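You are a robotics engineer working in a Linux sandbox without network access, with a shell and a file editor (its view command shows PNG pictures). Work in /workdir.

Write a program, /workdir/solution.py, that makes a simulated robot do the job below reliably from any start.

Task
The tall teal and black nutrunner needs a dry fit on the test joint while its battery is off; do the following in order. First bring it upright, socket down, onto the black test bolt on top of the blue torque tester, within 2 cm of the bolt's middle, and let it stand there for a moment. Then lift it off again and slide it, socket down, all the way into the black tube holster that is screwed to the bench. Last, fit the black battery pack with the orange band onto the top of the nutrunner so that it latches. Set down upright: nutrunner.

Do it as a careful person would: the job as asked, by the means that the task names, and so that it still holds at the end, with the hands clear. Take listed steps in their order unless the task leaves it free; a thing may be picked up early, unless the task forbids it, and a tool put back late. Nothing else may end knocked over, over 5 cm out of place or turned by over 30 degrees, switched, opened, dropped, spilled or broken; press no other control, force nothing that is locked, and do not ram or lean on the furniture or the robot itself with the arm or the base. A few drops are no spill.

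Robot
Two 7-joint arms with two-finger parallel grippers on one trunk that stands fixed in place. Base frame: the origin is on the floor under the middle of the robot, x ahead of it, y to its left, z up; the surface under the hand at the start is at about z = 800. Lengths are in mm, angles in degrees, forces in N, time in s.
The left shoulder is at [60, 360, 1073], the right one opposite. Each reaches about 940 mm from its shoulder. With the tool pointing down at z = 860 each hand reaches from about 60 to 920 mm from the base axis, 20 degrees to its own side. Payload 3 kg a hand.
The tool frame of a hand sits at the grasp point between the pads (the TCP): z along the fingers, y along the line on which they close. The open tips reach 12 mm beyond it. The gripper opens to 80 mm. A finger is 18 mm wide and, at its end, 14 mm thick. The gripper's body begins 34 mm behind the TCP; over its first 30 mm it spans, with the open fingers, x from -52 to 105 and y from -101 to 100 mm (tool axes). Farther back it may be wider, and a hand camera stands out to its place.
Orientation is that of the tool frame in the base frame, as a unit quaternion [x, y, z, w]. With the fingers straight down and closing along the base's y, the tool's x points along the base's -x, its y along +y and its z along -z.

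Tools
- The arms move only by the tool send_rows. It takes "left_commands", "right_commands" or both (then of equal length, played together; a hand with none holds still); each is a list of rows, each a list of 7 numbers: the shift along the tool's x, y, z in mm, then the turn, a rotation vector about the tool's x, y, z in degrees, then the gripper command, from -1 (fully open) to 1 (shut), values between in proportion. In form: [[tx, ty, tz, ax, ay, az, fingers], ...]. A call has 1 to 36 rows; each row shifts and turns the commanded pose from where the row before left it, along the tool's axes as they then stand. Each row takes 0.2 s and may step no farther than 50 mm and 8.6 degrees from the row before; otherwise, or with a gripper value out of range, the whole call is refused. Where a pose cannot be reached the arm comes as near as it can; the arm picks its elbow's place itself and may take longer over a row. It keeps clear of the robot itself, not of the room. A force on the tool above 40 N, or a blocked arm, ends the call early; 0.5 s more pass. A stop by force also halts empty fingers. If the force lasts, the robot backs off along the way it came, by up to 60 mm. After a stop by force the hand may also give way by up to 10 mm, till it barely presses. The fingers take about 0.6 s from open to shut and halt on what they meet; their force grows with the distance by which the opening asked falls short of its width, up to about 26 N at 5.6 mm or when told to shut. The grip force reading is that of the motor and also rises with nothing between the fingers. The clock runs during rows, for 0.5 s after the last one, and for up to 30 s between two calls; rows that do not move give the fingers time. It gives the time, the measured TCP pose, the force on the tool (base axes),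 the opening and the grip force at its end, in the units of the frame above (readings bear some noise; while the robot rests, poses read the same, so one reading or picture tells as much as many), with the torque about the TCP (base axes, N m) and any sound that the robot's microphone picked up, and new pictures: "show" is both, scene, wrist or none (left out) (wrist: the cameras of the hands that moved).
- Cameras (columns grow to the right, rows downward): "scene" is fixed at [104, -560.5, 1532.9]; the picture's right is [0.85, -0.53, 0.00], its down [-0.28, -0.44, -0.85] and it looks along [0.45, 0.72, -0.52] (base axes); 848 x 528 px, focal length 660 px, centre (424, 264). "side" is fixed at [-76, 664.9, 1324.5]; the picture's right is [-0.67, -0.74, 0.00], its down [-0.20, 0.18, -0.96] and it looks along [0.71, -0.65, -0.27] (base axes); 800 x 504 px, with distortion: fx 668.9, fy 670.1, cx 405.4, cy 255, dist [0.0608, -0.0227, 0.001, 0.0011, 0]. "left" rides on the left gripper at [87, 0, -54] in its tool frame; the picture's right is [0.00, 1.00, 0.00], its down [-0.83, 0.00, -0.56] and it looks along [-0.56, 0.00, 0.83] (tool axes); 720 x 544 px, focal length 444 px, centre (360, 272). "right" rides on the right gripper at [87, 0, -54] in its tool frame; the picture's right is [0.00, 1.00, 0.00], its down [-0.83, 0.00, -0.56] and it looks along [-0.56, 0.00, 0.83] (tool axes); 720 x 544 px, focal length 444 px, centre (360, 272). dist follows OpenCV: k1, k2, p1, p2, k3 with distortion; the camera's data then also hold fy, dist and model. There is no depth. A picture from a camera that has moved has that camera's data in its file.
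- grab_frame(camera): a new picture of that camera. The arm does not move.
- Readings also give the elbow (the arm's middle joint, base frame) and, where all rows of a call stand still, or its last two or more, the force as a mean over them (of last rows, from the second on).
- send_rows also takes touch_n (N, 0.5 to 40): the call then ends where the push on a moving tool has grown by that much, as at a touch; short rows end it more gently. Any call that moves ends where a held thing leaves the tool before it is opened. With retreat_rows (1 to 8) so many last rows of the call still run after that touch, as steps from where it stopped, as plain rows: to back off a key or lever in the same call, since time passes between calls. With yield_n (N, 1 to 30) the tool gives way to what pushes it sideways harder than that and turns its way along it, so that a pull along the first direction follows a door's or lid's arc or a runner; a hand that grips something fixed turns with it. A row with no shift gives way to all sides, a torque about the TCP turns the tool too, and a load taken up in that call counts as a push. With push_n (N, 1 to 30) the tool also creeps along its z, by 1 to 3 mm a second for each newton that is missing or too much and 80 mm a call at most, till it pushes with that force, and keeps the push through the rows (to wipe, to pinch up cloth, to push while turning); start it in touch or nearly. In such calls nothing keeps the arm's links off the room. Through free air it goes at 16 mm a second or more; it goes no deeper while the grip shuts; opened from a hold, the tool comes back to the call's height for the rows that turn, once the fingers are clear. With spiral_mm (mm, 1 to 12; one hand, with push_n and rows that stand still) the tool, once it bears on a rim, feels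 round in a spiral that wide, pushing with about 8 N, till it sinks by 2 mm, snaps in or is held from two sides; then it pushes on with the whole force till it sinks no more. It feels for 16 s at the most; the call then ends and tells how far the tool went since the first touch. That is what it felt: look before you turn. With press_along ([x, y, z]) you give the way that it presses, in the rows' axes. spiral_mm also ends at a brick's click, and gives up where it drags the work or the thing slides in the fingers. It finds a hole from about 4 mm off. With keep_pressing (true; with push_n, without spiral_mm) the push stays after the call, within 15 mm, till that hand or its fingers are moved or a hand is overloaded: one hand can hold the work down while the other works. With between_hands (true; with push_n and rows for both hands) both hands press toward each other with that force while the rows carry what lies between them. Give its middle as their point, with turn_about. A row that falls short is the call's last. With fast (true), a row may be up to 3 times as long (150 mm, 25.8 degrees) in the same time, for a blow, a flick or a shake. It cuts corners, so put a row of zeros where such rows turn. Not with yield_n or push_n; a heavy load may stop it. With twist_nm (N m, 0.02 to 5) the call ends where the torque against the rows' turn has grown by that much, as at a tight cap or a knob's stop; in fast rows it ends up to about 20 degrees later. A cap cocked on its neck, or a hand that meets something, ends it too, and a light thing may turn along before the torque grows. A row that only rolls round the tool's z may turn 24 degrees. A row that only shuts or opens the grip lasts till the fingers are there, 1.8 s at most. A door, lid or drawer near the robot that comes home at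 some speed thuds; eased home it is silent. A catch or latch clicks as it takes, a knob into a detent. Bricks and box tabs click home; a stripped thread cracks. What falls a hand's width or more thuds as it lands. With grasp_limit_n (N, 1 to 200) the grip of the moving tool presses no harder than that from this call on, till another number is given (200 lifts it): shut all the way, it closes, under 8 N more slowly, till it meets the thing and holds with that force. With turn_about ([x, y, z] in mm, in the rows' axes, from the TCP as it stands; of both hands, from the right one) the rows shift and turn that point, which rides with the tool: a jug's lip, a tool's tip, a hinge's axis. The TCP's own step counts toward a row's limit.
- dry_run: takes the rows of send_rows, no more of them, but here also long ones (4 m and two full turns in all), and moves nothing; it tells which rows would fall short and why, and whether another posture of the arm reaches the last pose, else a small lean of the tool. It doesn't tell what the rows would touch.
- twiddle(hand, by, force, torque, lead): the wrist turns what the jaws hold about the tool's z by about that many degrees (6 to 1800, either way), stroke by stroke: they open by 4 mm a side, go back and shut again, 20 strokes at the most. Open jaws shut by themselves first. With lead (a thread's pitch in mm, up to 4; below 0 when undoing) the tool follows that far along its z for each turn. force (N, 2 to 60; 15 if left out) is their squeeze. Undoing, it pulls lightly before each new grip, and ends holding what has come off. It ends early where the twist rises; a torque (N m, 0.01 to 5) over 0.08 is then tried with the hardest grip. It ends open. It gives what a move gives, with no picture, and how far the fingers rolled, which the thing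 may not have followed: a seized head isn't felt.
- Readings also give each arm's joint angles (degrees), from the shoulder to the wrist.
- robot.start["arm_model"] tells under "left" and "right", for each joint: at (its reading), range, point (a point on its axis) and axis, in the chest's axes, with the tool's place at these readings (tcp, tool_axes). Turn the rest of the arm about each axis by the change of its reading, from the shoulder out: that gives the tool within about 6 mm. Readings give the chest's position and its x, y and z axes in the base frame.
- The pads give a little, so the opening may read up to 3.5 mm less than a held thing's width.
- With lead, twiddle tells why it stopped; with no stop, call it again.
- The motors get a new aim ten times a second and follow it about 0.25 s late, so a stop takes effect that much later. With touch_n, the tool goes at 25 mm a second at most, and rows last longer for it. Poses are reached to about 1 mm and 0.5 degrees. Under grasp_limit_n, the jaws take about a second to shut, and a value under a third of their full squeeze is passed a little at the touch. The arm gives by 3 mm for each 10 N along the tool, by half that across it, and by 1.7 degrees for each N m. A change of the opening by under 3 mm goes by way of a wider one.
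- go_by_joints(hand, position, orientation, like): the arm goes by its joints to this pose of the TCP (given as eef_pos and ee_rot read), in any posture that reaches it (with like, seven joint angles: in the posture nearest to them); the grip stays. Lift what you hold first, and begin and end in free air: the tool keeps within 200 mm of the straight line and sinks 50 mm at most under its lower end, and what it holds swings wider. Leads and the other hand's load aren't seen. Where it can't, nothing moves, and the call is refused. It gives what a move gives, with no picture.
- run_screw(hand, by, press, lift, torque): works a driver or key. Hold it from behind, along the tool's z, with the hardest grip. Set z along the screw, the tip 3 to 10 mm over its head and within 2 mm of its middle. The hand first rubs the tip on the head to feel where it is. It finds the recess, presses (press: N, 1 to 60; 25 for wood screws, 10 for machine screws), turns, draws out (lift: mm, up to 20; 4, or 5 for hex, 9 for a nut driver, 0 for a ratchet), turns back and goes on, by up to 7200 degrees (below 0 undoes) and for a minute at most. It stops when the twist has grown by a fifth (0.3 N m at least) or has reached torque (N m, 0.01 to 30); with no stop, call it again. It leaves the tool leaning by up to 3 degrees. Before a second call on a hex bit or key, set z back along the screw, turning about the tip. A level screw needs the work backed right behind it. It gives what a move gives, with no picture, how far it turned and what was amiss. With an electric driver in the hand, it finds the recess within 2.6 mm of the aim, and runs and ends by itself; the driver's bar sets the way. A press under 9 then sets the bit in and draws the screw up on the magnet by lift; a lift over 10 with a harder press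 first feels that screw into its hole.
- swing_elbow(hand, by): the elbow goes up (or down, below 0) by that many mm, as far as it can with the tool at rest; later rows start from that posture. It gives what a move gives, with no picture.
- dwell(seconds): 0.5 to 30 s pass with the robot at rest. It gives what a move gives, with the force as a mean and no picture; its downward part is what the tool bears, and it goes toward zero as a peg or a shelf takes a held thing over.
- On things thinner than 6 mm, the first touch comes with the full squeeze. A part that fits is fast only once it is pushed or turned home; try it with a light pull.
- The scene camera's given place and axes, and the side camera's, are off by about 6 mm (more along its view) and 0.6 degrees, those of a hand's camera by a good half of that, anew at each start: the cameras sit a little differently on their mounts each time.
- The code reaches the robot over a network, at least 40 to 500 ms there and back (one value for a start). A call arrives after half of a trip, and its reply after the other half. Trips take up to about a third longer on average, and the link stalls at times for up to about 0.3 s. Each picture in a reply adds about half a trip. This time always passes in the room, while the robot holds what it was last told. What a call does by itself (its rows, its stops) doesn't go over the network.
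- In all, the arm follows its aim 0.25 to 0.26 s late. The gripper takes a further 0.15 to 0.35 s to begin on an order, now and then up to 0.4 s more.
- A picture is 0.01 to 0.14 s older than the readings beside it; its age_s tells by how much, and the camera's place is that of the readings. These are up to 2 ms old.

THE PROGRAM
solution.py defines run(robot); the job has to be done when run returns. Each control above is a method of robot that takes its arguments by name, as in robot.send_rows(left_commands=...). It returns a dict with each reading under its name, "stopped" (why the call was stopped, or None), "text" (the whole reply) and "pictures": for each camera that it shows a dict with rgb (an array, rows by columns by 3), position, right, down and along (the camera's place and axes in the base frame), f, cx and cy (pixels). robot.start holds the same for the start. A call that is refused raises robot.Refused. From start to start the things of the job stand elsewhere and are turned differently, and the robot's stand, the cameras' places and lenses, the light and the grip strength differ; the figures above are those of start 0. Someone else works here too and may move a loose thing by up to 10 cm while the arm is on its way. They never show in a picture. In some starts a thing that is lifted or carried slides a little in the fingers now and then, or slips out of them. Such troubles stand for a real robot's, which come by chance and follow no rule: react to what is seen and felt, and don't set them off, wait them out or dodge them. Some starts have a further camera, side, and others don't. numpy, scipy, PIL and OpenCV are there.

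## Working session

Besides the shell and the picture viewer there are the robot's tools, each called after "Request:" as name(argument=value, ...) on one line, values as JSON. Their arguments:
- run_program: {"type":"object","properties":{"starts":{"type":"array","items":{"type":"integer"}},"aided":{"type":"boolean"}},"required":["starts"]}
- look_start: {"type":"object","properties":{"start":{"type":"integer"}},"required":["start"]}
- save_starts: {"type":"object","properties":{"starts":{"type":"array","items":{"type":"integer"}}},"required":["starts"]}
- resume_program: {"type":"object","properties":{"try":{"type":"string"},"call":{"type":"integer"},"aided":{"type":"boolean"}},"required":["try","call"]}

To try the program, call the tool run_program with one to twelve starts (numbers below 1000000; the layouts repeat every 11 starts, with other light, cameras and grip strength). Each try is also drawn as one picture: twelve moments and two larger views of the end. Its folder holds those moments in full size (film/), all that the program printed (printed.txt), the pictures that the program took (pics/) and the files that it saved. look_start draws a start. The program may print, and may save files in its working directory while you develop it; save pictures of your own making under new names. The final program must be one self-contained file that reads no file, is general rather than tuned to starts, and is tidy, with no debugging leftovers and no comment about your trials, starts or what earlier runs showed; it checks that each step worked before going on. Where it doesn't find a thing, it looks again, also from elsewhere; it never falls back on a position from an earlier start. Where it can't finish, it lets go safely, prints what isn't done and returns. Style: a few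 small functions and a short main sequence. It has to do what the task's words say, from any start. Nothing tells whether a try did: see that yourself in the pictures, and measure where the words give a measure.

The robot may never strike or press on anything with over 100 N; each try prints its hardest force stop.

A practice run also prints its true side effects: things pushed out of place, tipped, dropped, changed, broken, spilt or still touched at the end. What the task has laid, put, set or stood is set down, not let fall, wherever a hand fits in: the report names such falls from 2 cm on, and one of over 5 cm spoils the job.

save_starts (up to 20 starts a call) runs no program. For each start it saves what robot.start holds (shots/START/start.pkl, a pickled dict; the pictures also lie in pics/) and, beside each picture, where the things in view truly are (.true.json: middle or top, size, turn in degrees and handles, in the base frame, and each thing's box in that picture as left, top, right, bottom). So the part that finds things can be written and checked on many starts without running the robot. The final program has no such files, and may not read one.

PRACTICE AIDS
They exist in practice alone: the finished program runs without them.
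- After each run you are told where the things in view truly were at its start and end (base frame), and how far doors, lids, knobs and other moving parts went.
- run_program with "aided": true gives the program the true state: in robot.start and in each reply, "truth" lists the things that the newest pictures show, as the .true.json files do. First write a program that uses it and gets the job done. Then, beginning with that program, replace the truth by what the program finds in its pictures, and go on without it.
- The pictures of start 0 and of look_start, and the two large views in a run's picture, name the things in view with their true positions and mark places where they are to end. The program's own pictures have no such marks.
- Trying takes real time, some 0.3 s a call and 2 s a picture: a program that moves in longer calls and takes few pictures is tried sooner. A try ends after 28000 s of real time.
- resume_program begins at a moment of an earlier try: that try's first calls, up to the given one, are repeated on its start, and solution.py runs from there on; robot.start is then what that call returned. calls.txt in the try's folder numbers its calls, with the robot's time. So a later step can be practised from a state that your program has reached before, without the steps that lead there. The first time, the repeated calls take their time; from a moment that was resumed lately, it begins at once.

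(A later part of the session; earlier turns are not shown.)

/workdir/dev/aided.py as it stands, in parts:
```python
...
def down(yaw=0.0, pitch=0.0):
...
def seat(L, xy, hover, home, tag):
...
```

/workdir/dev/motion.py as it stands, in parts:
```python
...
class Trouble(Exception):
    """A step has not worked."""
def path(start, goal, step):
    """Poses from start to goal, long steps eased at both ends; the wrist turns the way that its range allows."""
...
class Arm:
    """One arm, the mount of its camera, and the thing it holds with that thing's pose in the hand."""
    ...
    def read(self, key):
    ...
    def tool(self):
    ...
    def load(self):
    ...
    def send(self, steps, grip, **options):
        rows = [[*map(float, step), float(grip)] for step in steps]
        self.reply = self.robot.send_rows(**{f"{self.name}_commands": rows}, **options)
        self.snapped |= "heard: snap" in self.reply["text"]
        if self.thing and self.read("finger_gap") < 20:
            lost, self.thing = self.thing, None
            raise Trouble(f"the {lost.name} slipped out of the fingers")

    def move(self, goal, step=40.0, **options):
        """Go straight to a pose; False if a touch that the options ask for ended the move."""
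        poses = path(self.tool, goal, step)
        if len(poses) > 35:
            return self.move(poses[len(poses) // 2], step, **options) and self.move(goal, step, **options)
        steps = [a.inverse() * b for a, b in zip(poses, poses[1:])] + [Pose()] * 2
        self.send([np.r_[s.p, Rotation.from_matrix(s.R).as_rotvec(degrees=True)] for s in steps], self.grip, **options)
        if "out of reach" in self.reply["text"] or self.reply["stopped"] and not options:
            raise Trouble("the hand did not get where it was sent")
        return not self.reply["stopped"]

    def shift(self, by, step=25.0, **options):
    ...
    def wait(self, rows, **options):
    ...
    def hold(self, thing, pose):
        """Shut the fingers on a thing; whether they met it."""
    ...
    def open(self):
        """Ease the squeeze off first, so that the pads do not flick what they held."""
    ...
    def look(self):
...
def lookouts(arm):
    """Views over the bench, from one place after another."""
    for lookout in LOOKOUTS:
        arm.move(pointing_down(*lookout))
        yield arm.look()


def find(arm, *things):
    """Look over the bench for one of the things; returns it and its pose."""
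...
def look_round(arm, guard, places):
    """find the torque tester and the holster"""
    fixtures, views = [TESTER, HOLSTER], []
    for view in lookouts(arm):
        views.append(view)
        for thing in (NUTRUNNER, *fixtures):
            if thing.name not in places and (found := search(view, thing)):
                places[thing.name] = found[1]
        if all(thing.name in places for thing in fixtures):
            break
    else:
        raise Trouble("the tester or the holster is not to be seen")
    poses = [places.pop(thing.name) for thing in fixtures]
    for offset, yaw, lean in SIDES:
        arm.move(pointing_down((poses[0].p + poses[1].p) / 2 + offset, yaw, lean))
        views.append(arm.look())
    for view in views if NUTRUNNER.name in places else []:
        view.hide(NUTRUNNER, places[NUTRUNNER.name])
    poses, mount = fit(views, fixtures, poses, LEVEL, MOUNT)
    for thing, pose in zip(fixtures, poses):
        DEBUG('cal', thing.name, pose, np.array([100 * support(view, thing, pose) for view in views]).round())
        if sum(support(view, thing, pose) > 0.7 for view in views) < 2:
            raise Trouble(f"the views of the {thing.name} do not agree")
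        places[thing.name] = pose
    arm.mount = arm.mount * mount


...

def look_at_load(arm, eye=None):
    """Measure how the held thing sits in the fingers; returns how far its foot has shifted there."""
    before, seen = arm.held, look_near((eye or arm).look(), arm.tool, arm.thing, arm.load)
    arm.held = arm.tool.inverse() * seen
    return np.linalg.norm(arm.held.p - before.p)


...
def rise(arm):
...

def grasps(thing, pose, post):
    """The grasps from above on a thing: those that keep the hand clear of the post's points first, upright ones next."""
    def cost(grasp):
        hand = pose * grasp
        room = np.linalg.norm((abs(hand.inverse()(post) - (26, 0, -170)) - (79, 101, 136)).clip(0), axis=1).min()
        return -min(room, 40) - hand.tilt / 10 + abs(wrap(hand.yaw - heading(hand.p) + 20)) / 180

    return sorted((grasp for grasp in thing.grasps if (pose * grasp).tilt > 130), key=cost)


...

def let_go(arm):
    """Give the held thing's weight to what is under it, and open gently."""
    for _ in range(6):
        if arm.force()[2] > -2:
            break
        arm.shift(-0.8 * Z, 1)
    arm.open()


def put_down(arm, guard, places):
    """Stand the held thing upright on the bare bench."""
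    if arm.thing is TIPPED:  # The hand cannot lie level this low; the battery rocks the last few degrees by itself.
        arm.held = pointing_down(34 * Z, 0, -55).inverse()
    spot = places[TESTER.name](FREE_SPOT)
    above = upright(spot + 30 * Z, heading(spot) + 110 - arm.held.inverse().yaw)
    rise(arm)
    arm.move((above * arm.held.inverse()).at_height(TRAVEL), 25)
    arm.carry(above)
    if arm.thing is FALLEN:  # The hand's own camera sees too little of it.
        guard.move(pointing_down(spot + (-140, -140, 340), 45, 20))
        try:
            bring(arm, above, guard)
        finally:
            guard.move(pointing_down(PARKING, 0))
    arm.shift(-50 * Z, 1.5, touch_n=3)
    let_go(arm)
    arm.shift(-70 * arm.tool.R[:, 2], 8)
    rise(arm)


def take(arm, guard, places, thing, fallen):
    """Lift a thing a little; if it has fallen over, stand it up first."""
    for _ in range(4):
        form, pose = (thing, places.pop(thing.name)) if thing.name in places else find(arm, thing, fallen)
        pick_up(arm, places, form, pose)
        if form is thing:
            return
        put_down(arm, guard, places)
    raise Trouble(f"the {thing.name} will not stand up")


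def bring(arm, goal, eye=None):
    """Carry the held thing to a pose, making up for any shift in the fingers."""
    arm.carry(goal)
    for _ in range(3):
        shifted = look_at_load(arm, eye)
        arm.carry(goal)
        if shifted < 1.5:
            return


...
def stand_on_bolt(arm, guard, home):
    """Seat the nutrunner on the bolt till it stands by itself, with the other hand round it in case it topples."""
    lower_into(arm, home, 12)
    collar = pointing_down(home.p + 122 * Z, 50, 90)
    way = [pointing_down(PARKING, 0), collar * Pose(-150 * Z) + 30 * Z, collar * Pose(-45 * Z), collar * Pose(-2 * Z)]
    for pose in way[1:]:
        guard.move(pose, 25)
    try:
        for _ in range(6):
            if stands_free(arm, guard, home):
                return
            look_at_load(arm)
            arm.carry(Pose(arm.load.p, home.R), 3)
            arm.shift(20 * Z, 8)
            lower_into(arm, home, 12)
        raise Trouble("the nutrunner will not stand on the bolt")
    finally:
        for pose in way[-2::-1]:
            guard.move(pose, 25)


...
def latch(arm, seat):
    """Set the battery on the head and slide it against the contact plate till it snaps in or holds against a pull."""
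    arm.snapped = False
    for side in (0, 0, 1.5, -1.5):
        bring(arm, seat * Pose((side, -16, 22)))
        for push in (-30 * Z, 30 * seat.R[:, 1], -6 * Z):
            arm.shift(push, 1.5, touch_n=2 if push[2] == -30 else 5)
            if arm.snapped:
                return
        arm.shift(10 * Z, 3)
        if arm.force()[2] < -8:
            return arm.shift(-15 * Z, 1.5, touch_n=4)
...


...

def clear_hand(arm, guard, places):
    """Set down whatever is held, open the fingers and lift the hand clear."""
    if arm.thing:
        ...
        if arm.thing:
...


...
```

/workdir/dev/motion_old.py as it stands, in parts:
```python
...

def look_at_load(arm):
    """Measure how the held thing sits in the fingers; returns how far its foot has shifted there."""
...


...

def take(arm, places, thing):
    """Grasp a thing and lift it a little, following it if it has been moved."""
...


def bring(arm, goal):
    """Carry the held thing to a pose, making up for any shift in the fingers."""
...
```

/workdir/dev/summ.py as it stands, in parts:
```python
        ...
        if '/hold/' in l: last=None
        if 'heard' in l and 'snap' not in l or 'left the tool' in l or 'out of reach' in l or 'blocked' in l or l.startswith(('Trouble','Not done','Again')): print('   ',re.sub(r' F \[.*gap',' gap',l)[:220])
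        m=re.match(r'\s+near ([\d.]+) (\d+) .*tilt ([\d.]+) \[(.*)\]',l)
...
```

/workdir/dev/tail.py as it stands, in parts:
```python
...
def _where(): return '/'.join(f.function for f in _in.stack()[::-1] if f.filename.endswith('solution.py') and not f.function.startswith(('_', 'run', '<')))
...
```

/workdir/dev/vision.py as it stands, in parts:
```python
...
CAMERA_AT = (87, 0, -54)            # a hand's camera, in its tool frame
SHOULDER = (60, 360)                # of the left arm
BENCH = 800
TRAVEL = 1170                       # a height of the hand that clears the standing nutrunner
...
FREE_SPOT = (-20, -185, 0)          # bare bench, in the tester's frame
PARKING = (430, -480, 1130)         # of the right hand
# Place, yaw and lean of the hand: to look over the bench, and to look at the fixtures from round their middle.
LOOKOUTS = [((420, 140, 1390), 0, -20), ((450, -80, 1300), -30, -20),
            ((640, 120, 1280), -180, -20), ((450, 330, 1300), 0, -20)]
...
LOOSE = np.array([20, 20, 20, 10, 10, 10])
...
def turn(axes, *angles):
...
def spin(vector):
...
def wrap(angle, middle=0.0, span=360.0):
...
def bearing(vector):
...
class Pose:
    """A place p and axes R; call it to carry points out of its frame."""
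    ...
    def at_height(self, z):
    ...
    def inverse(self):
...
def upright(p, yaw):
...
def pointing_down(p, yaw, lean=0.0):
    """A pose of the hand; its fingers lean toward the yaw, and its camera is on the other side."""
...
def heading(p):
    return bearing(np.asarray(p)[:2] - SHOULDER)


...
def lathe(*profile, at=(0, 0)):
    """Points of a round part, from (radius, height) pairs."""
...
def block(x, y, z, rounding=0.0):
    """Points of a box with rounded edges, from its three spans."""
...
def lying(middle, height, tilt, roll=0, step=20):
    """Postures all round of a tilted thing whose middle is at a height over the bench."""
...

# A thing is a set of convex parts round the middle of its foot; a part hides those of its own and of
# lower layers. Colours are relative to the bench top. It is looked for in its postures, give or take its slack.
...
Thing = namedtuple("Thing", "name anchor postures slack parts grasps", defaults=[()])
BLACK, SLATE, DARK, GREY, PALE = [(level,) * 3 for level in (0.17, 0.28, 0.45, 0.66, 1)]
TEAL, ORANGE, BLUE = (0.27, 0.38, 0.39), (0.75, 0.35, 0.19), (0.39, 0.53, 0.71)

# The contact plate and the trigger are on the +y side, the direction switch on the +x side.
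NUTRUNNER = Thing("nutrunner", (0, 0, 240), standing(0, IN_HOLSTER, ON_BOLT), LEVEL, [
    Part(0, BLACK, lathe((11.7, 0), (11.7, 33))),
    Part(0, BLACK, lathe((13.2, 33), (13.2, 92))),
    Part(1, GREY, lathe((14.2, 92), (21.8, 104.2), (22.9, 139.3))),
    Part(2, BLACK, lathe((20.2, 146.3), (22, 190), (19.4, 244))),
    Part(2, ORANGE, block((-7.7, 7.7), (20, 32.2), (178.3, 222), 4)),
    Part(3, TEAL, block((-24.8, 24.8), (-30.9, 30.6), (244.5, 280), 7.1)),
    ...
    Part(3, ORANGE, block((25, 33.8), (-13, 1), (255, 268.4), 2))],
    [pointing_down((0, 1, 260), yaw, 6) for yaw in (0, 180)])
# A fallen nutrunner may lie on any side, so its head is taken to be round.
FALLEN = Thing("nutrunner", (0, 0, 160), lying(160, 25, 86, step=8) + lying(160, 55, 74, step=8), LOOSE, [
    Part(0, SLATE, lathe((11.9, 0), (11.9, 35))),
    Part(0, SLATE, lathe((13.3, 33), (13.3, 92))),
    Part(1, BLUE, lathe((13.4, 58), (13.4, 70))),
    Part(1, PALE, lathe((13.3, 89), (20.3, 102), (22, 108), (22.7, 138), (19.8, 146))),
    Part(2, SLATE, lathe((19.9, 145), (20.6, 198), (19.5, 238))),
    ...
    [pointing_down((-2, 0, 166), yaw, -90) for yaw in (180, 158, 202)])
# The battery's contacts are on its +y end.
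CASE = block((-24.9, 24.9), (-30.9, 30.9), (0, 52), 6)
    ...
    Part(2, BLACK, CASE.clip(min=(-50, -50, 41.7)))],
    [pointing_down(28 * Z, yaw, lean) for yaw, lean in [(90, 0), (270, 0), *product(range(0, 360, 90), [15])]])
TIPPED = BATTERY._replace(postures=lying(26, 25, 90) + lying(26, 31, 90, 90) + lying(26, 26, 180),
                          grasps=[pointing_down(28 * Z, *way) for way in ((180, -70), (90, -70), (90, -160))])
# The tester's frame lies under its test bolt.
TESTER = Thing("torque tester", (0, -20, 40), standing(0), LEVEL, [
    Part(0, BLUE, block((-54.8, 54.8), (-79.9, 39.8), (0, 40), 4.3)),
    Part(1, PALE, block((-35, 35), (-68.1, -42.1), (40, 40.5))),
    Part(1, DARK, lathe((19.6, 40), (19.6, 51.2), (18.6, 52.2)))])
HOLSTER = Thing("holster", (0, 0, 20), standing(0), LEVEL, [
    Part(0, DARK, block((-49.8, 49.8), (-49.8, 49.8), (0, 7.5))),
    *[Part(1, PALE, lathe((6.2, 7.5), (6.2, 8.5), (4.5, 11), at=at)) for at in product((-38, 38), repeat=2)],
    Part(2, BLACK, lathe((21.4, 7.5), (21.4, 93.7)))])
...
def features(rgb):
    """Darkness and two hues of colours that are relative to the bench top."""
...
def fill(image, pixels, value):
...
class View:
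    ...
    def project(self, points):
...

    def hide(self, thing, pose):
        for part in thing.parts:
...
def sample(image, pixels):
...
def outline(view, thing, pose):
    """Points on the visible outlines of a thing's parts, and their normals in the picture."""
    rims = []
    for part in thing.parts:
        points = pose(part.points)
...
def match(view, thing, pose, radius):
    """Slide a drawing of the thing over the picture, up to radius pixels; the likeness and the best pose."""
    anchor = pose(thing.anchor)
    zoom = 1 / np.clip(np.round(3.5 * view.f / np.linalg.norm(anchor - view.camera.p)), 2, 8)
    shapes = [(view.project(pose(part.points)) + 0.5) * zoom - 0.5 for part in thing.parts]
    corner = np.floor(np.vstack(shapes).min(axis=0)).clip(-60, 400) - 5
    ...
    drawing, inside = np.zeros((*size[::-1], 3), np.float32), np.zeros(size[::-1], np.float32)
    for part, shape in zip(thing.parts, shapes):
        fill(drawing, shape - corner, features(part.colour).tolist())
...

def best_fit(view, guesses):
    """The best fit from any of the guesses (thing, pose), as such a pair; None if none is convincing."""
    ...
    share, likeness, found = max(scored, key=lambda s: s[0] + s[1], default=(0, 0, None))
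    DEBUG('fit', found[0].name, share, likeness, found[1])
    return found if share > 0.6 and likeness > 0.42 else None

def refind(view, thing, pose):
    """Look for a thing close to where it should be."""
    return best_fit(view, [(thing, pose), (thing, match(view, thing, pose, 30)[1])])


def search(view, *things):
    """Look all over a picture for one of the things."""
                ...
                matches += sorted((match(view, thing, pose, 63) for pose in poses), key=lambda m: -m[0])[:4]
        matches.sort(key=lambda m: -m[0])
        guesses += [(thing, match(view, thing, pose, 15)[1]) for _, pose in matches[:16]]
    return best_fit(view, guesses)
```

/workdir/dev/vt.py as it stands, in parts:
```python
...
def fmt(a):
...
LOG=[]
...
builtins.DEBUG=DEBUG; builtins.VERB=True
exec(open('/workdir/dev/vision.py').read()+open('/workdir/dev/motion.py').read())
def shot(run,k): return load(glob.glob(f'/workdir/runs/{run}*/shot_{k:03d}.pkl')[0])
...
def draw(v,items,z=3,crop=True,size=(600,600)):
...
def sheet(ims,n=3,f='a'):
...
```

View /workdir/pics/a.png

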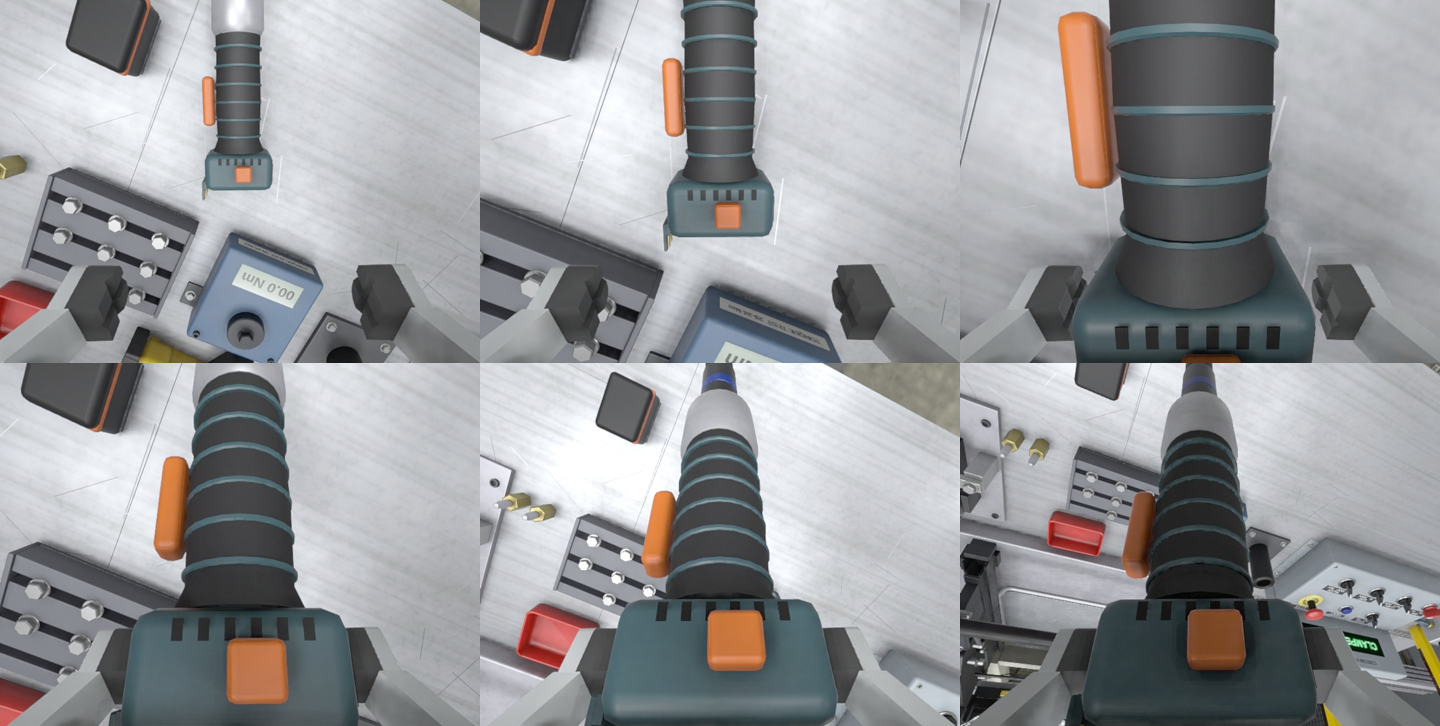

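```bash
cd /workdir; cp dev/vision.py dev/vision_v2.py; cp dev/motion.py dev/motion_v2.py; cat > dev/ed.py <<'E'
def sub(f, *pairs):
    s = open(f).read()
    for a, b in zip(pairs[::2], pairs[1::2]):
        if isinstance(a, tuple):
            i = s.index(a[0]); j = s.index(a[1], i); s = s[:i] + b + s[j:]
        else:
            assert s.count(a) == 1, (s.count(a), a); s = s.replace(a, b)
    open(f, 'w').write(s)
V, M, T = '/workdir/dev/vision.py', '/workdir/dev/motion.py', '/workdir/dev/tail.py'
E
python - <<'E'
exec(open('/workdir/dev/ed.py').read())
sub(V,
'SHOULDER = (60, 360)                # of the left arm\n','SHOULDERS = {"left": (60, 360, 1073), "right": (60, -360, 1073)}\n',
('LOOKOUTS =','SIDES ='),'''LOOKOUTS = [((420, 140, 1390), 0, -20), ((650, 120, 1270), -180, -20), ((620, 60, 1200), -10, -15),
            ((450, -40, 1280), -30, -20), ((540, 330, 1260), 0, -20)]
''',
'    return bearing(np.asarray(p)[:2] - SHOULDER)\n','''    return bearing(np.subtract(p, SHOULDERS["left"]))


def overreach(hand, side="left"):
    """The shift by which a pose of the hand lies beyond the arm's stretch; zero where it does not."""
    shoulder = hand.inverse()(SHOULDERS[side])
    span = hand(turn("Z", bearing(shoulder)) @ (88, 0, -207)) - SHOULDERS[side]
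    return span * max(1 - 708 / np.linalg.norm(span), 0)
''',
('# A thing is a set','BLACK, SLATE'),'''def grips(gap, at, yaws, lean):
    """Grasps at a point of a thing: the hand's pose there, and the gap of the fingers on their way to it."""
    return [(pointing_down(at, yaw, lean), gap) for yaw in yaws]


# A thing is a set of convex parts round the middle of its foot. A part hides those of its own and of lower
# layers, and does not show where it faces away. Colours are relative to the bench top.
# A thing is looked for in its postures, with any of its rolls, give or take its slack.
Part = namedtuple("Part", "layer colour points facing", defaults=[0 * Z])
Thing = namedtuple("Thing", "name anchor postures slack parts grasps rolls", defaults=[(), [0]])
''',
'    [pointing_down((0, 1, 260), yaw, 6) for yaw in (0, 180)])','    grips(80, (0, 1, 260), (0, 180), 6))',
('# A fallen nutrunner may','# The battery'),'''FALLEN = Thing("nutrunner", (0, 0, 160), lying(160, 25, 88, -90, 8) + lying(160, 55, 78, -90, 8), LOOSE, [
    Part(0, SLATE, lathe((11.9, 0), (11.9, 35))),
    Part(0, SLATE, lathe((13.3, 33), (13.3, 92))),
    Part(1, BLUE, lathe((13.4, 58), (13.4, 70))),
    Part(1, PALE, lathe((13.3, 89), (20.3, 102), (22, 108), (22.7, 138), (19.8, 146))),
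    Part(2, SLATE, lathe((19.9, 145), (20.6, 198), (19.5, 238))),
    Part(2, SLATE, lathe((18.5, 233), (24, 246))),
    *[part._replace(layer=3, facing=side) for part, side in zip(NUTRUNNER.parts[4:], (Y, 0 * Z, 0 * Z, X))]],
    grips(80, (0, 1, 261), (0, 180), 70) + grips(64, (0, 18, 261), [270], 70) + grips(58, 165 * Z, range(0, 360, 20), -90),
    range(0, 360, 30))
''',
'    [pointing_down(28 * Z, yaw, lean) for yaw, lean in [(90, 0), (270, 0), *product(range(0, 360, 90), [15])]])','    grips(80, 28 * Z, (90, 270), 0) + grips(80, 28 * Z, range(0, 360, 90), 15))',
'grasps=[pointing_down(28 * Z, *way) for way in ((180, -70), (90, -70), (90, -160))])','grasps=grips(80, 28 * Z, (90, 180), -70) + grips(80, 28 * Z, [90], -160))',
'''    def hide(self''','''    def parts(self, thing, pose):
        """The parts of a thing that do not face away."""
        sight = pose.inverse()(self.camera.p)
        return [part for part in thing.parts if part.facing @ sight >= -0.45 * np.hypot(*sight[:2])]

    def hide(self''',
'''    rims = []
    for part in thing.parts:''','''    rims = []
    for part in view.parts(thing, pose):''',
'    anchor = pose(thing.anchor)\n','    anchor, parts = pose(thing.anchor), view.parts(thing, pose)\n',
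'- 0.5 for part in thing.parts]','- 0.5 for part in parts]',
'zip(thing.parts, shapes)','zip(parts, shapes)',
'def best_fit(view, guesses):','def best_fit(view, guesses, least_likeness):',
'likeness > 0.42 else','likeness > least_likeness else',
"found[0].name, share, likeness, found[1])","*([found[0].name, share, likeness, found[1]] if found else []))",
'30)[1])])\n','30)[1])], 0.3)\n',
'''        matches.sort(key=lambda m: -m[0])
        guesses += [(thing, match(view, thing, pose, 15)[1]) for _, pose in matches[:16]]
    return best_fit(view, guesses)''','''        for _, pose in sorted((m for m in matches if abs(m[1].p[1] - 150) < 550), key=lambda m: -m[0])[:16]:
            rolled = [match(view, thing, pose * upright(0 * Z, roll), 15) for roll in thing.rolls]
            guesses.append((thing, max(rolled, key=lambda m: m[0])[1]))
    return best_fit(view, guesses, 0.42)''')
sub(M,
'''        self.reply = self.robot.send_rows(**{f"{self.name}_commands": rows}, **options)
''','''        try:
            self.reply = self.robot.send_rows(**{f"{self.name}_commands": rows}, **options)
        except self.robot.Refused as refusal:
            raise Trouble(f"a move was refused ({refusal})") from None
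''',
'        poses = path(self.tool, goal, step)\n','        start, *way = path(self.tool, goal, step)\n        poses = [start] + [pose + -overreach(pose, self.name) for pose in way]\n',
'def look_at_load(arm, eye=None):','def look_at_load(arm):','(eye or arm).look()','arm.look()',
('def grasps(','def let_go'),'''def grasps(thing, pose, places):
    """The grasps on a thing that the hand reaches from above, the best first.

    Good ones keep clear of the holster and what stands in it, are high up the thing if the bench
    there is bare, and have the hand upright.
    """
    post = places[HOLSTER.name](np.linspace(0 * Z, (295 if NUTRUNNER.name in places else 75) * Z))
    rated = []
    for grasp, gap in thing.grasps:
        hand = pose * grasp
        room = np.linalg.norm((abs(hand.inverse()(post) - (26, 0, -170)) - (79, 101, 136)).clip(0), axis=1).min()
        bare = places[TESTER.name].inverse()(hand.p)[1] < -105
        merit = min(room, 40) + bare * grasp.p[2] / 10 + hand.tilt / 10 - abs(wrap(hand.yaw - heading(hand.p) + 20)) / 180
        if hand.tilt > 130 and not overreach(hand).any():
            rated.append((merit, grasp, gap))
    return [choice[1:] for choice in sorted(rated, key=lambda choice: -choice[0])]


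def reach_for(arm, thing, pose, grasp, gap):
    """Come down round a thing in stages, aiming anew at each, and shut the fingers; whether they hold it."""
    arm.move((pose * grasp).at_height(TRAVEL))
    if thing is not NUTRUNNER:
        arm.move(pose * grasp + 220 * Z, 6, touch_n=3)
    for height in (55, 0) if thing is NUTRUNNER else (150, 80, 0):
        found = refind(arm.look(), thing, pose)
        if not found:
            raise Trouble(f"the {thing.name} is not where it was seen")
        pose = found[1]
        if not height:
            arm.part(gap)
        for goal in (pose * grasp).at_height(arm.tool.p[2]), pose * grasp + height * Z:
            if not arm.move(goal, 6, touch_n=3):
                return False
    return arm.hold(thing, pose)


def pick_up(arm, places, thing, pose):
    """Lift a thing a little, by the first grasp that the hand has room for."""
    for grasp, gap in grasps(thing, pose, places):
        if reach_for(arm, thing, pose, grasp, gap):
            return arm.shift(25 * Z, 8)
        arm.part(gap)
        rise(arm)
    raise Trouble(f"the {thing.name} could not be grasped")


''',
('def put_down(','def bring('),'''def swing_upright(arm):
    """Lift the lying nutrunner by its head with a lighter squeeze, so that it swings socket down."""
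    arm.wait(3, grasp_limit_n=20)
    arm.move(arm.tool.at_height(BENCH + 290), 10)
    arm.hold(NUTRUNNER, Pose(arm.tool.p, spin(68 * arm.tool.R[:, 1])) * (arm.load + -arm.tool.p))
    look_at_load(arm)


def put_down(arm, places):
    """Set the held thing down on the bare bench, upright if the grasp allows it."""
    spot = places[TESTER.name](FREE_SPOT)
    if arm.thing is FALLEN:
        hand = pointing_down(spot + 90 * Z, -90)
    elif arm.thing is TIPPED:  # The hand cannot lie level this low; the battery rocks the last few degrees by itself.
        hand = pointing_down(spot + 70 * Z, -90, -55)
    else:
        hand = upright(spot + 25 * Z, heading(spot) - 45 - arm.held.inverse().yaw) * arm.held.inverse()
    for pose in (arm.tool.at_height(hand.p[2] + 90), hand + 90 * Z, hand):
        arm.move(pose, 25)
    if arm.thing is NUTRUNNER:
        bring(arm, upright(arm.load.p, arm.load.yaw))
    arm.shift(-80 * Z, 2.5, touch_n=3)
    let_go(arm)
    arm.shift(-70 * arm.tool.R[:, 2], 8)
    rise(arm)


def take(arm, places, thing, fallen):
    """Lift a thing a little; if it has fallen over, stand it up first."""
    for _ in range(5):
        form, pose = (thing, places.pop(thing.name)) if thing.name in places else find(arm, thing, fallen)
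        pick_up(arm, places, form, pose)
        if form is thing:
            return
        if form is FALLEN and arm.held.inverse().p[2] > 240:
            swing_upright(arm)
        put_down(arm, places)
    raise Trouble(f"the {thing.name} will not stand up")


''',
'def bring(arm, goal, eye=None):','def bring(arm, goal):','look_at_load(arm, eye)','look_at_load(arm)',
'''        for push in (-30 * Z, 30 * seat.R[:, 1], -6 * Z):
            arm.shift(push, 1.5, touch_n=2 if push[2] == -30 else 5)''','''        for push, force in ((-30 * Z, 2), (30 * seat.R[:, 1], 5), (-6 * Z, 5)):
            arm.shift(push, 1.5, touch_n=force)''',
'put_down(arm, guard, places)','put_down(arm, places)','def clear_hand(arm, guard, places)','def clear_hand(arm, places)','        clear_hand(arm, guard, places)','        clear_hand(arm, places)',
'    guard.move(pointing_down(PARKING, 0))\n    steps','    steps',
'    fixtures, views =','    guard.move(pointing_down(PARKING, 0))\n    fixtures, views =',
'''    for lookout in LOOKOUTS:
''','''    for lookout in LOOKOUTS:
''')
s=open(M).read().replace('take(arm, guard, places','take(arm, places'); open(M,'w').write(s)
E
cat > /tmp/r.py <<'E'
exec(open('/workdir/dev/vt.py').read())
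pose = Pose((360.4, -113.9, 821), turn("ZY", 25, 88.7)); tool = pose * pointing_down((0, 1, 261), 0, 70)
print(fmt(Pose(tool.p, spin(68 * tool.R[:, 1])) * (pose + -tool.p)))
print([overreach(pointing_down(*l)) for l in LOOKOUTS])
ims=[]
for r,k in (('031_start3',6),('031_start3',10),('031_start3',14),('027_start6',8),('031_start6',14),('031_start1',14)):
    v=load(f'runs/{r}/shot_{k:03d}.pkl'); t=time.time(); search(v,FALLEN); po=LOG[-1][-1]; print(time.time()-t,po(140*Z),v.T['cordless nutrunner']['centre'],po.R[2]); ims.append(draw(v,[(FALLEN,po)]))
sheet(ims)
E
python /tmp/r.py
```

```text
[ 503.32  -47.26 1066.64] yaw 25.0 tilt 156.7
[array([ 0., -0.,  0.]), array([ 0., -0.,  0.]), array([ 0., -0.,  0.]), array([ 0., -0.,  0.]), array([ 0., -0.,  0.])]
   fit nutrunner 0.79 0.71 [ 359.54 -111.99  825.5 ] yaw -156.1 tilt 91.9
17.5480535030365 [487.45 -55.26 820.77] [486.0, -55.0, 823.0] [ 1.   -0.01 -0.03]
   fit nutrunner 0.92 0.72 [615.19  52.53 816.78] yaw -32.5 tilt 89.3
18.139655828475952 [497.15 127.78 818.5 ] [496.0, 127.0, 823.0] [1.   0.01 0.01]
   fit nutrunner 0.35 0.50 [674.15 129.55 819.99] yaw -86.8 tilt 89.1
18.331337451934814 [683.29 -10.13 822.29] [391.0, 15.0, 823.0] [-0.85 -0.52  0.02]
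   fit nutrunner 0.83 0.81 [ 419.67 -151.49  813.75] yaw -159.8 tilt 87.3
17.20190930366516 [472.28 -21.92 820.31] [471.0, -21.0, 824.0] [0.04 1.   0.05]
   fit nutrunner 0.74 0.60 [757.26 -85.48 862.42] yaw 174.5 tilt 97.3
15.864730596542358 [789.02  49.71 844.7 ] [783.0, 50.0, 853.0] [ 0.02 -0.99 -0.13]
   fit nutrunner 0.28 0.51 [916.24 359.49 809.83] yaw -160.3 tilt 83.1
15.847184896469116 [789.68 302.08 826.75] [737.0, 54.0, 857.0] [-0.82 -0.56  0.12]
```

View /workdir/pics/a.png

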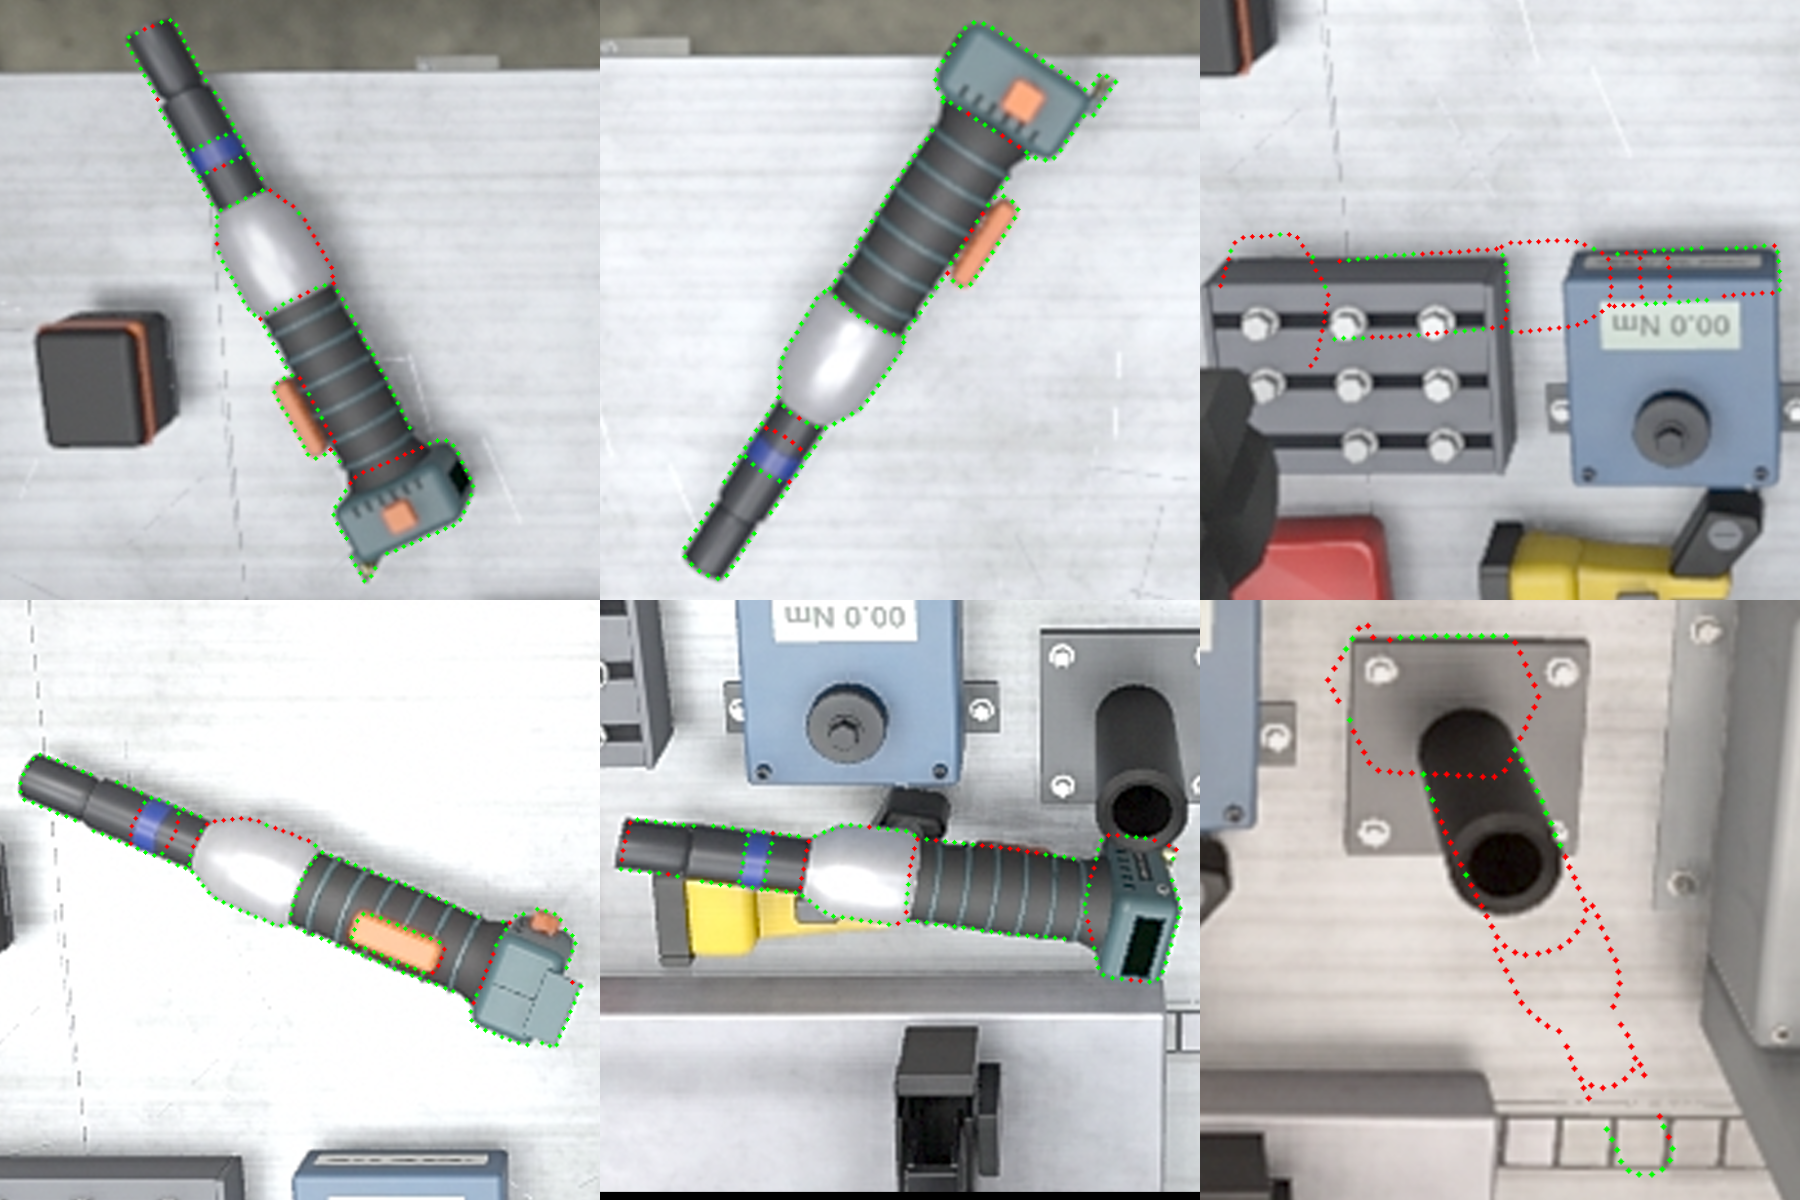

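```bash
cd /workdir; cat > /tmp/r.py <<'E'
exec(open('/workdir/dev/vt.py').read())
builtins.VERB=False
for r,k,po in (('031_start3',6,Pose((359.5,-112,825.5),turn("ZYZ",24,91,180))),('031_start3',8,Pose((359.5,-112,825.5),turn("ZYZ",24,91,180))),('031_start3',10,Pose((615.2,52.5,817),turn("ZYZ",147.5,89.3,180))),('027_start6',8,Pose((419.7,-151.5,813.8),turn("ZYZ",68,87.3,90)))):
    v=load(f'runs/{r}/shot_{k:03d}.pkl'); po=refind(v,FALLEN,po)[1]
    lab=np.zeros(v.clear.shape,np.uint8)
    for i,p in enumerate(FALLEN.parts): fill(lab,v.project(po(p.points)),i+1)
    print(r,k,fmt(po),*[v.rgb[cv2.erode((lab==i+1).astype(np.uint8),np.ones((3,3)))>0].mean(0) for i in range(10) if (lab==i+1).sum()>20])
    zs=np.arange(45,85,.5); s=po.inverse()(v.camera.p); d=s[:2]/np.linalg.norm(s[:2])*13.3
    c=features(sample(v.soft,v.project(po([(*d,z) for z in zs]))[None])[0])[:,2]; print('  band',zs[c>c.max()/2][[0,-1]])
E
python /tmp/r.py 2>&1 | grep -v Warn
cat > dev/inject.py <<'E'

# ================= injected drops (development only)
_send2, _st = Arm.send, {}
PLANS = [('dry_fit/take/pick_up/shift', 1), ('holster/take/pick_up/shift', 1), ('dry_fit/bring/carry', .6), ('holster/bring/carry', .5),
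         ('dry_fit/rise', 1), ('holster/rise', 1), ('fit_battery/latch/bring', .7), ('dry_fit/bring/carry', 1)]
def _inj(s, steps, grip, **o):
    if 'rng' not in _st:
        _st['rng'] = np.random.default_rng(int(s.robot.start['pictures']['left']['rgb'].sum()) + SALT)
        _st['plan'] = PLANS[CHOICE[_st['rng'].integers(len(CHOICE))]]
    if s.thing and _st['plan'] and _st['plan'][0] in _where():
        share, _st['plan'] = _st['plan'][1], None
        print('INJECT', _where())
        _send2(s, steps[:int(share * len(steps))], grip, **o)
        a = _st['rng'].uniform(0, 6.28); n = 1 if s.thing is NUTRUNNER else 6
        _send2(s, [[0, 0, 0, 6 * np.cos(a), 6 * np.sin(a), 0]] * n + [[0] * 6] * 2, grip)
        s.robot.send_rows(left_commands=[[0, 0, 0, 0, 0, 0, -1]] * 2 + [[0, 0, -15, 0, 0, 0, -1]] * 2 + [[0, 0, 0, -6 * np.cos(a), -6 * np.sin(a), 0, -1]] * n)
        thing, s.thing = s.thing, None; s.grip = -1
        if ALL_VIEWS: rise(s); list(lookouts(s))
        raise Trouble('injected drop')
    _send2(s, steps, grip, **o)
Arm.send = _inj
E
cat > dev/build.sh <<'E'
cd /workdir; cat dev/vision.py dev/motion.py dev/tail.py > solution.py
if [ -n "$1" ]; then echo "SALT, ALL_VIEWS, CHOICE = 0, 0, range(8); $1" >> solution.py; cat dev/inject.py >> solution.py; fi
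python -c "import solution"
E
sed -i 's/spin(68 \*/spin(-68 */' dev/motion.py; sed -i "s/'Again')/'Again','INJECT')/" dev/summ.py
```

```text
031_start3 6 [ 359.91 -112.22  824.5 ] yaw -156.2 tilt 92.2 [0.29 0.29 0.3 ] [0.29 0.29 0.3 ] [0.3  0.35 0.68] [0.98 0.97 0.97] [0.29 0.31 0.31] [0.29 0.33 0.34] [0.89 0.5  0.35] [0.33 0.4  0.41] [0.5  0.58 0.56] [1.19 0.68 0.47]
  band [57.5 69.5]
031_start3 8 [ 360.01 -113.66  819.75] yaw -155.1 tilt 88.5 [0.27 0.27 0.28] [0.24 0.24 0.25] [0.23 0.26 0.42] [0.85 0.84 0.86] [0.24 0.26 0.27] [0.21 0.21 0.2 ] [1.04 0.54 0.32] [0.29 0.38 0.4 ]
  band [59.5 70.5]
031_start3 10 [615.23  52.43 817.39] yaw -32.6 tilt 89.7 [0.29 0.29 0.3 ] [0.29 0.29 0.3 ] [0.3  0.33 0.57] [0.95 0.93 0.94] [0.28 0.3  0.31] [0.26 0.25 0.25] [1.02 0.56 0.39] [0.48 0.53 0.52] [0.44 0.47 0.43] [0.68 0.58 0.54]
  band [58.5 71. ]
027_start6 8 [ 419.8  -151.28  813.32] yaw 171.4 tilt 86.9 [0.32 0.32 0.33] [0.3  0.3  0.31] [0.32 0.35 0.6 ] [0.96 0.94 0.94] [0.29 0.3  0.3 ] [0.27 0.26 0.25] [1.14 0.75 0.5 ] [0.47 0.56 0.58] [0.58 0.68 0.7 ] [0.9  0.48 0.32]
  band [58.5 70.5]
```

```bash
cd /workdir; python - <<'E'
exec(open('/workdir/dev/ed.py').read())
sub(V,
('# The contact plate and','NUTRUNNER = '),'''# The nutrunner's contact plate and trigger are on its +y side, the direction switch on its +x side.
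HEAD, PLATE = block((-24.8, 24.8), (-30.9, 30.6), (244.5, 280), 7.1), block((-16.6, 16.6), (31, 34.2), (271.7, 289.5))
TRIGGER, SWITCH = block((-7.7, 7.7), (20, 32.2), (178.3, 222), 4), block((25, 33.8), (-13, 1), (255, 268.4), 2)
''',
('    Part(2, ORANGE, block((-7.7','    grips(80, (0, 1, 260)'),'''    Part(2, ORANGE, TRIGGER), Part(3, TEAL, HEAD), Part(3, TEAL, PLATE), Part(3, ORANGE, SWITCH)],
''',
'Part(1, BLUE, lathe((13.4, 58), (13.4, 70)))','Part(1, INDIGO, lathe((13.4, 59), (13.4, 70)))',
('    *[part._replace(layer=3','    grips(80, (0, 1, 261)'),'''    Part(3, LIT_ORANGE, TRIGGER, Y), Part(3, LIT_TEAL, HEAD), Part(3, LIT_TEAL, PLATE), Part(4, LIT_ORANGE, SWITCH, X)],
''',
'(0.39, 0.53, 0.71)\n','(0.39, 0.53, 0.71)\nLIT_TEAL, LIT_ORANGE, INDIGO = (0.38, 0.47, 0.48), (1, 0.57, 0.37), (0.29, 0.32, 0.6)\n')
E
sh dev/build.sh "ALL_VIEWS=1; CHOICE=[0,1,1,2,3,4,5,7]"
```

```text
(no output)
```

Request:
run_program(starts=[11,12,13,14,15,16,17,18], aided=true)

```text
start 11: the program ran to its end; ended at 814 s after 95 calls; force stops 0; side effects: nutrunner on the floor; picture: runs/034_start11/film.png
truly, at the start (base frame, mm): cordless nutrunner middle [418.0, 140.0, 940.0], turned -103.0 degrees; torque tester middle [680.0, 75.0, 826.0], turned -90.0 degrees; tool holster top [720.0, 220.0, 812.0], turned -90.0 degrees; direction switch middle [405.0, 113.0, 1062.0], slid to 0.0 (shut 0.0, open 12.0); nutrunner trigger middle [444.0, 134.0, 1000.0], slid to -0.0 (shut 0.0, open 6.0); pallet switch middle [675.0, 405.0, 882.0], turned to 0.0 degrees (shut 0.0, open 90.0); battery pack middle [480.0, -150.0, 826.0], turned -90.0 degrees
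truly, at the end (base frame, mm): cordless nutrunner middle [290.0, -33.0, 49.0], turned 13.0 degrees; torque tester middle [680.0, 75.0, 826.0], turned -90.0 degrees; tool holster top [720.0, 220.0, 812.0], turned -90.0 degrees; left nest clamp middle [705.0, -320.0, 882.0], turned to 0.0 degrees (shut 0.0, open 100.0); pallet switch middle [675.0, 405.0, 882.0], turned to 0.0 degrees (shut 0.0, open 90.0); emergency stop button middle [770.0, 390.0, 898.0], slid to 0.0 (shut 0.0, open 8.0); seat pan middle [729.0, -560.0, 843.0], turned -90.0 degrees; slide switch middle [675.0, 495.0, 882.0], turned to 0.0 degrees (shut 0.0, open 90.0); alignment pin middle [645.0, -250.0, 827.0], turned -70.0 degrees
truly, parts that move: direction switch slides from 0 (shut) to 12 (open) mm: 0 at the start, 0 to 0 on the way, 0 at the end; nutrunner trigger slides from 0 (shut) to 6 (open) mm: -0 at the start, -0 to -0 on the way, -0 at the end; pallet switch turns from 0 (shut) to 90 (open) degrees: 0 at the start, 0 to 0 on the way, 0 at the end; left nest clamp turns from 0 (shut) to 100 (open) degrees: 0 at the start, 0 to 0 on the way, 0 at the end; test bolt turns from 0 (shut) to 790 (open) degrees: 0 at the start, 0 to 0 on the way, 0 at the end; emergency stop button slides from 0 (shut) to 8 (open) mm: 0 at the start, 0 to 0 on the way, 0 at the end; scanner trigger slides from 0 (shut) to 4 (open) mm: -0 at the start, -0 to -0 on the way, -0 at the end; slide switch turns from 0 (shut) to 90 (open) degrees: 0 at the start, 0 to 0 on the way, 0 at the end
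                                                                                                                                                                                                                                                                                                                                                                                                                                                                                                                                                                                                                                                                                                                                                                                                                                                                                                                                                                                                                                                                                                                                                                                                                                                                                                                                                                                                                                                                                                                                                                                                                                                                                                                                                                                                                                                                                                                                                                                                                                                                                                                                                                                                                                                                                                                                                                                                                                                                                                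                                                                                           RETURNED

start 12: the program ran to its end; ended at 339 s after 69 calls; force stops 0; side effects: none; picture: runs/034_start12/film.png
truly, at the start (base frame, mm): cordless nutrunner middle [606.0, 155.0, 940.0], turned -34.0 degrees; torque tester middle [680.0, 125.0, 826.0], turned -90.0 degrees; tool holster top [720.0, 270.0, 812.0], turned -90.0 degrees; nutrunner trigger middle [621.0, 177.0, 1000.0], slid to -0.0 (shut 0.0, open 6.0); flange bolt middle [645.0, -85.0, 826.0], turned -44.0 degrees; flange bolt middle [645.0, -40.0, 826.0], turned -67.0 degrees; battery pack middle [480.0, -100.0, 826.0], turned -90.0 degrees; flange bolt middle [680.0, -85.0, 826.0], turned 25.0 degrees; left nest clamp middle [705.0, -269.0, 882.0], turned to 0.0 degrees (shut 0.0, open 100.0); flange bolt middle [645.0, 5.0, 826.0], turned -90.0 degrees; flange bolt middle [680.0, -40.0, 826.0], turned 2.0 degrees; flange bolt middle [680.0, 5.0, 826.0], turned -21.0 degrees; alignment pin middle [645.0, -165.0, 827.0], turned -90.0 degrees; flange bolt middle [715.0, -40.0, 826.0], turned 71.0 degrees; bolt tray middle [680.0, -40.0, 818.0], turned -90.0 degrees; alignment pin middle [645.0, -200.0, 827.0], turned -70.0 degrees
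truly, at the end (base frame, mm): cordless nutrunner middle [716.0, 45.0, 849.0], turned -91.0 degrees; torque tester middle [680.0, 125.0, 826.0], turned -90.0 degrees; tool holster top [720.0, 270.0, 812.0], turned -90.0 degrees; direction switch middle [833.0, 13.0, 883.0], slid to 3.7 (shut 0.0, open 12.0); nutrunner trigger middle [780.0, 44.0, 845.0], slid to 6.0 (shut 0.0, open 6.0); test bolt middle [700.0, 125.0, 856.0], turned to 0.0 degrees (shut 0.0, open 790.0); flange bolt middle [718.0, -4.0, 826.0], turned 50.0 degrees; scanner trigger middle [816.0, 102.0, 834.0], slid to -0.0 (shut 0.0, open 4.0); flange bolt middle [683.0, -3.0, 826.0], turned -22.0 degrees; flange bolt middle [716.0, -50.0, 826.0], turned 69.0 degrees; flange bolt middle [648.0, -3.0, 826.0], turned -93.0 degrees; flange bolt middle [681.0, -50.0, 826.0], turned -1.0 degrees; barcode scanner middle [804.0, 94.0, 821.0], turned -89.0 degrees; flange bolt middle [646.0, -48.0, 826.0], turned -70.0 degrees; bolt tray middle [681.0, -51.0, 818.0], turned -93.0 degrees; flange bolt middle [679.0, -94.0, 826.0], turned 23.0 degrees
truly, parts that move: nutrunner trigger slides from 0 (shut) to 6 (open) mm: -0 at the start, -0 to 6 on the way, 6 at the end; left nest clamp turns from 0 (shut) to 100 (open) degrees: 0 at the start, 0 to 0 on the way, 0 at the end; direction switch slides from 0 (shut) to 12 (open) mm: 0 at the start, 0 to 3.7 on the way, 3.7 at the end; test bolt turns from 0 (shut) to 790 (open) degrees: 0 at the start, 0 to 0 on the way, 0 at the end; pallet switch turns from 0 (shut) to 90 (open) degrees: 0 at the start, 0 to 0 on the way, 0 at the end; emergency stop button slides from 0 (shut) to 8 (open) mm: 0 at the start, 0 to 0 on the way, 0 at the end; scanner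 trigger slides from 0 (shut) to 4 (open) mm: -0 at the start, -0 to -0 on the way, -0 at the end; slide switch turns from 0 (shut) to 90 (open) degrees: 0 at the start, 0 to 0 on the way, 0 at the end
                                                                                                                                                                                                                                                                                                                                                                                                                                                                                                                                                                                                                                                                                                                                                                                                                                                                                                                                                                                                                                                                                                                                                                                                                                                                                                                                                                                                                                                                                                                                                                                                                                                                                                                                                                                                                                                                                                                                                                                                                                                                                                                                                                                                                                                                                      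                                                                                                                                                                                                                                                                                                     RETURNED

start 13: the program ran to its end; ended at 904 s after 139 calls; force stops 0; side effects: none; picture: runs/034_start13/film.png
truly, at the start (base frame, mm): cordless nutrunner middle [357.0, 190.0, 940.0], turned 133.0 degrees; torque tester middle [630.0, 75.0, 826.0], turned -90.0 degrees; tool holster top [670.0, 220.0, 812.0], turned -90.0 degrees; direction switch middle [341.0, 216.0, 1062.0], slid to 0.0 (shut 0.0, open 12.0); nutrunner trigger middle [337.0, 172.0, 1000.0], slid to -0.0 (shut 0.0, open 6.0); pallet switch middle [625.0, 405.0, 882.0], turned to 0.0 degrees (shut 0.0, open 90.0); slide switch middle [625.0, 495.0, 882.0], turned to 0.0 degrees (shut 0.0, open 90.0); emergency stop button middle [720.0, 390.0, 898.0], slid to 0.0 (shut 0.0, open 8.0); clamp switch middle [625.0, 585.0, 882.0], turned to 0.0 degrees (shut 0.0, open 90.0); reset button middle [715.0, 495.0, 876.0], slid to -0.0 (shut 0.0, open 4.0)
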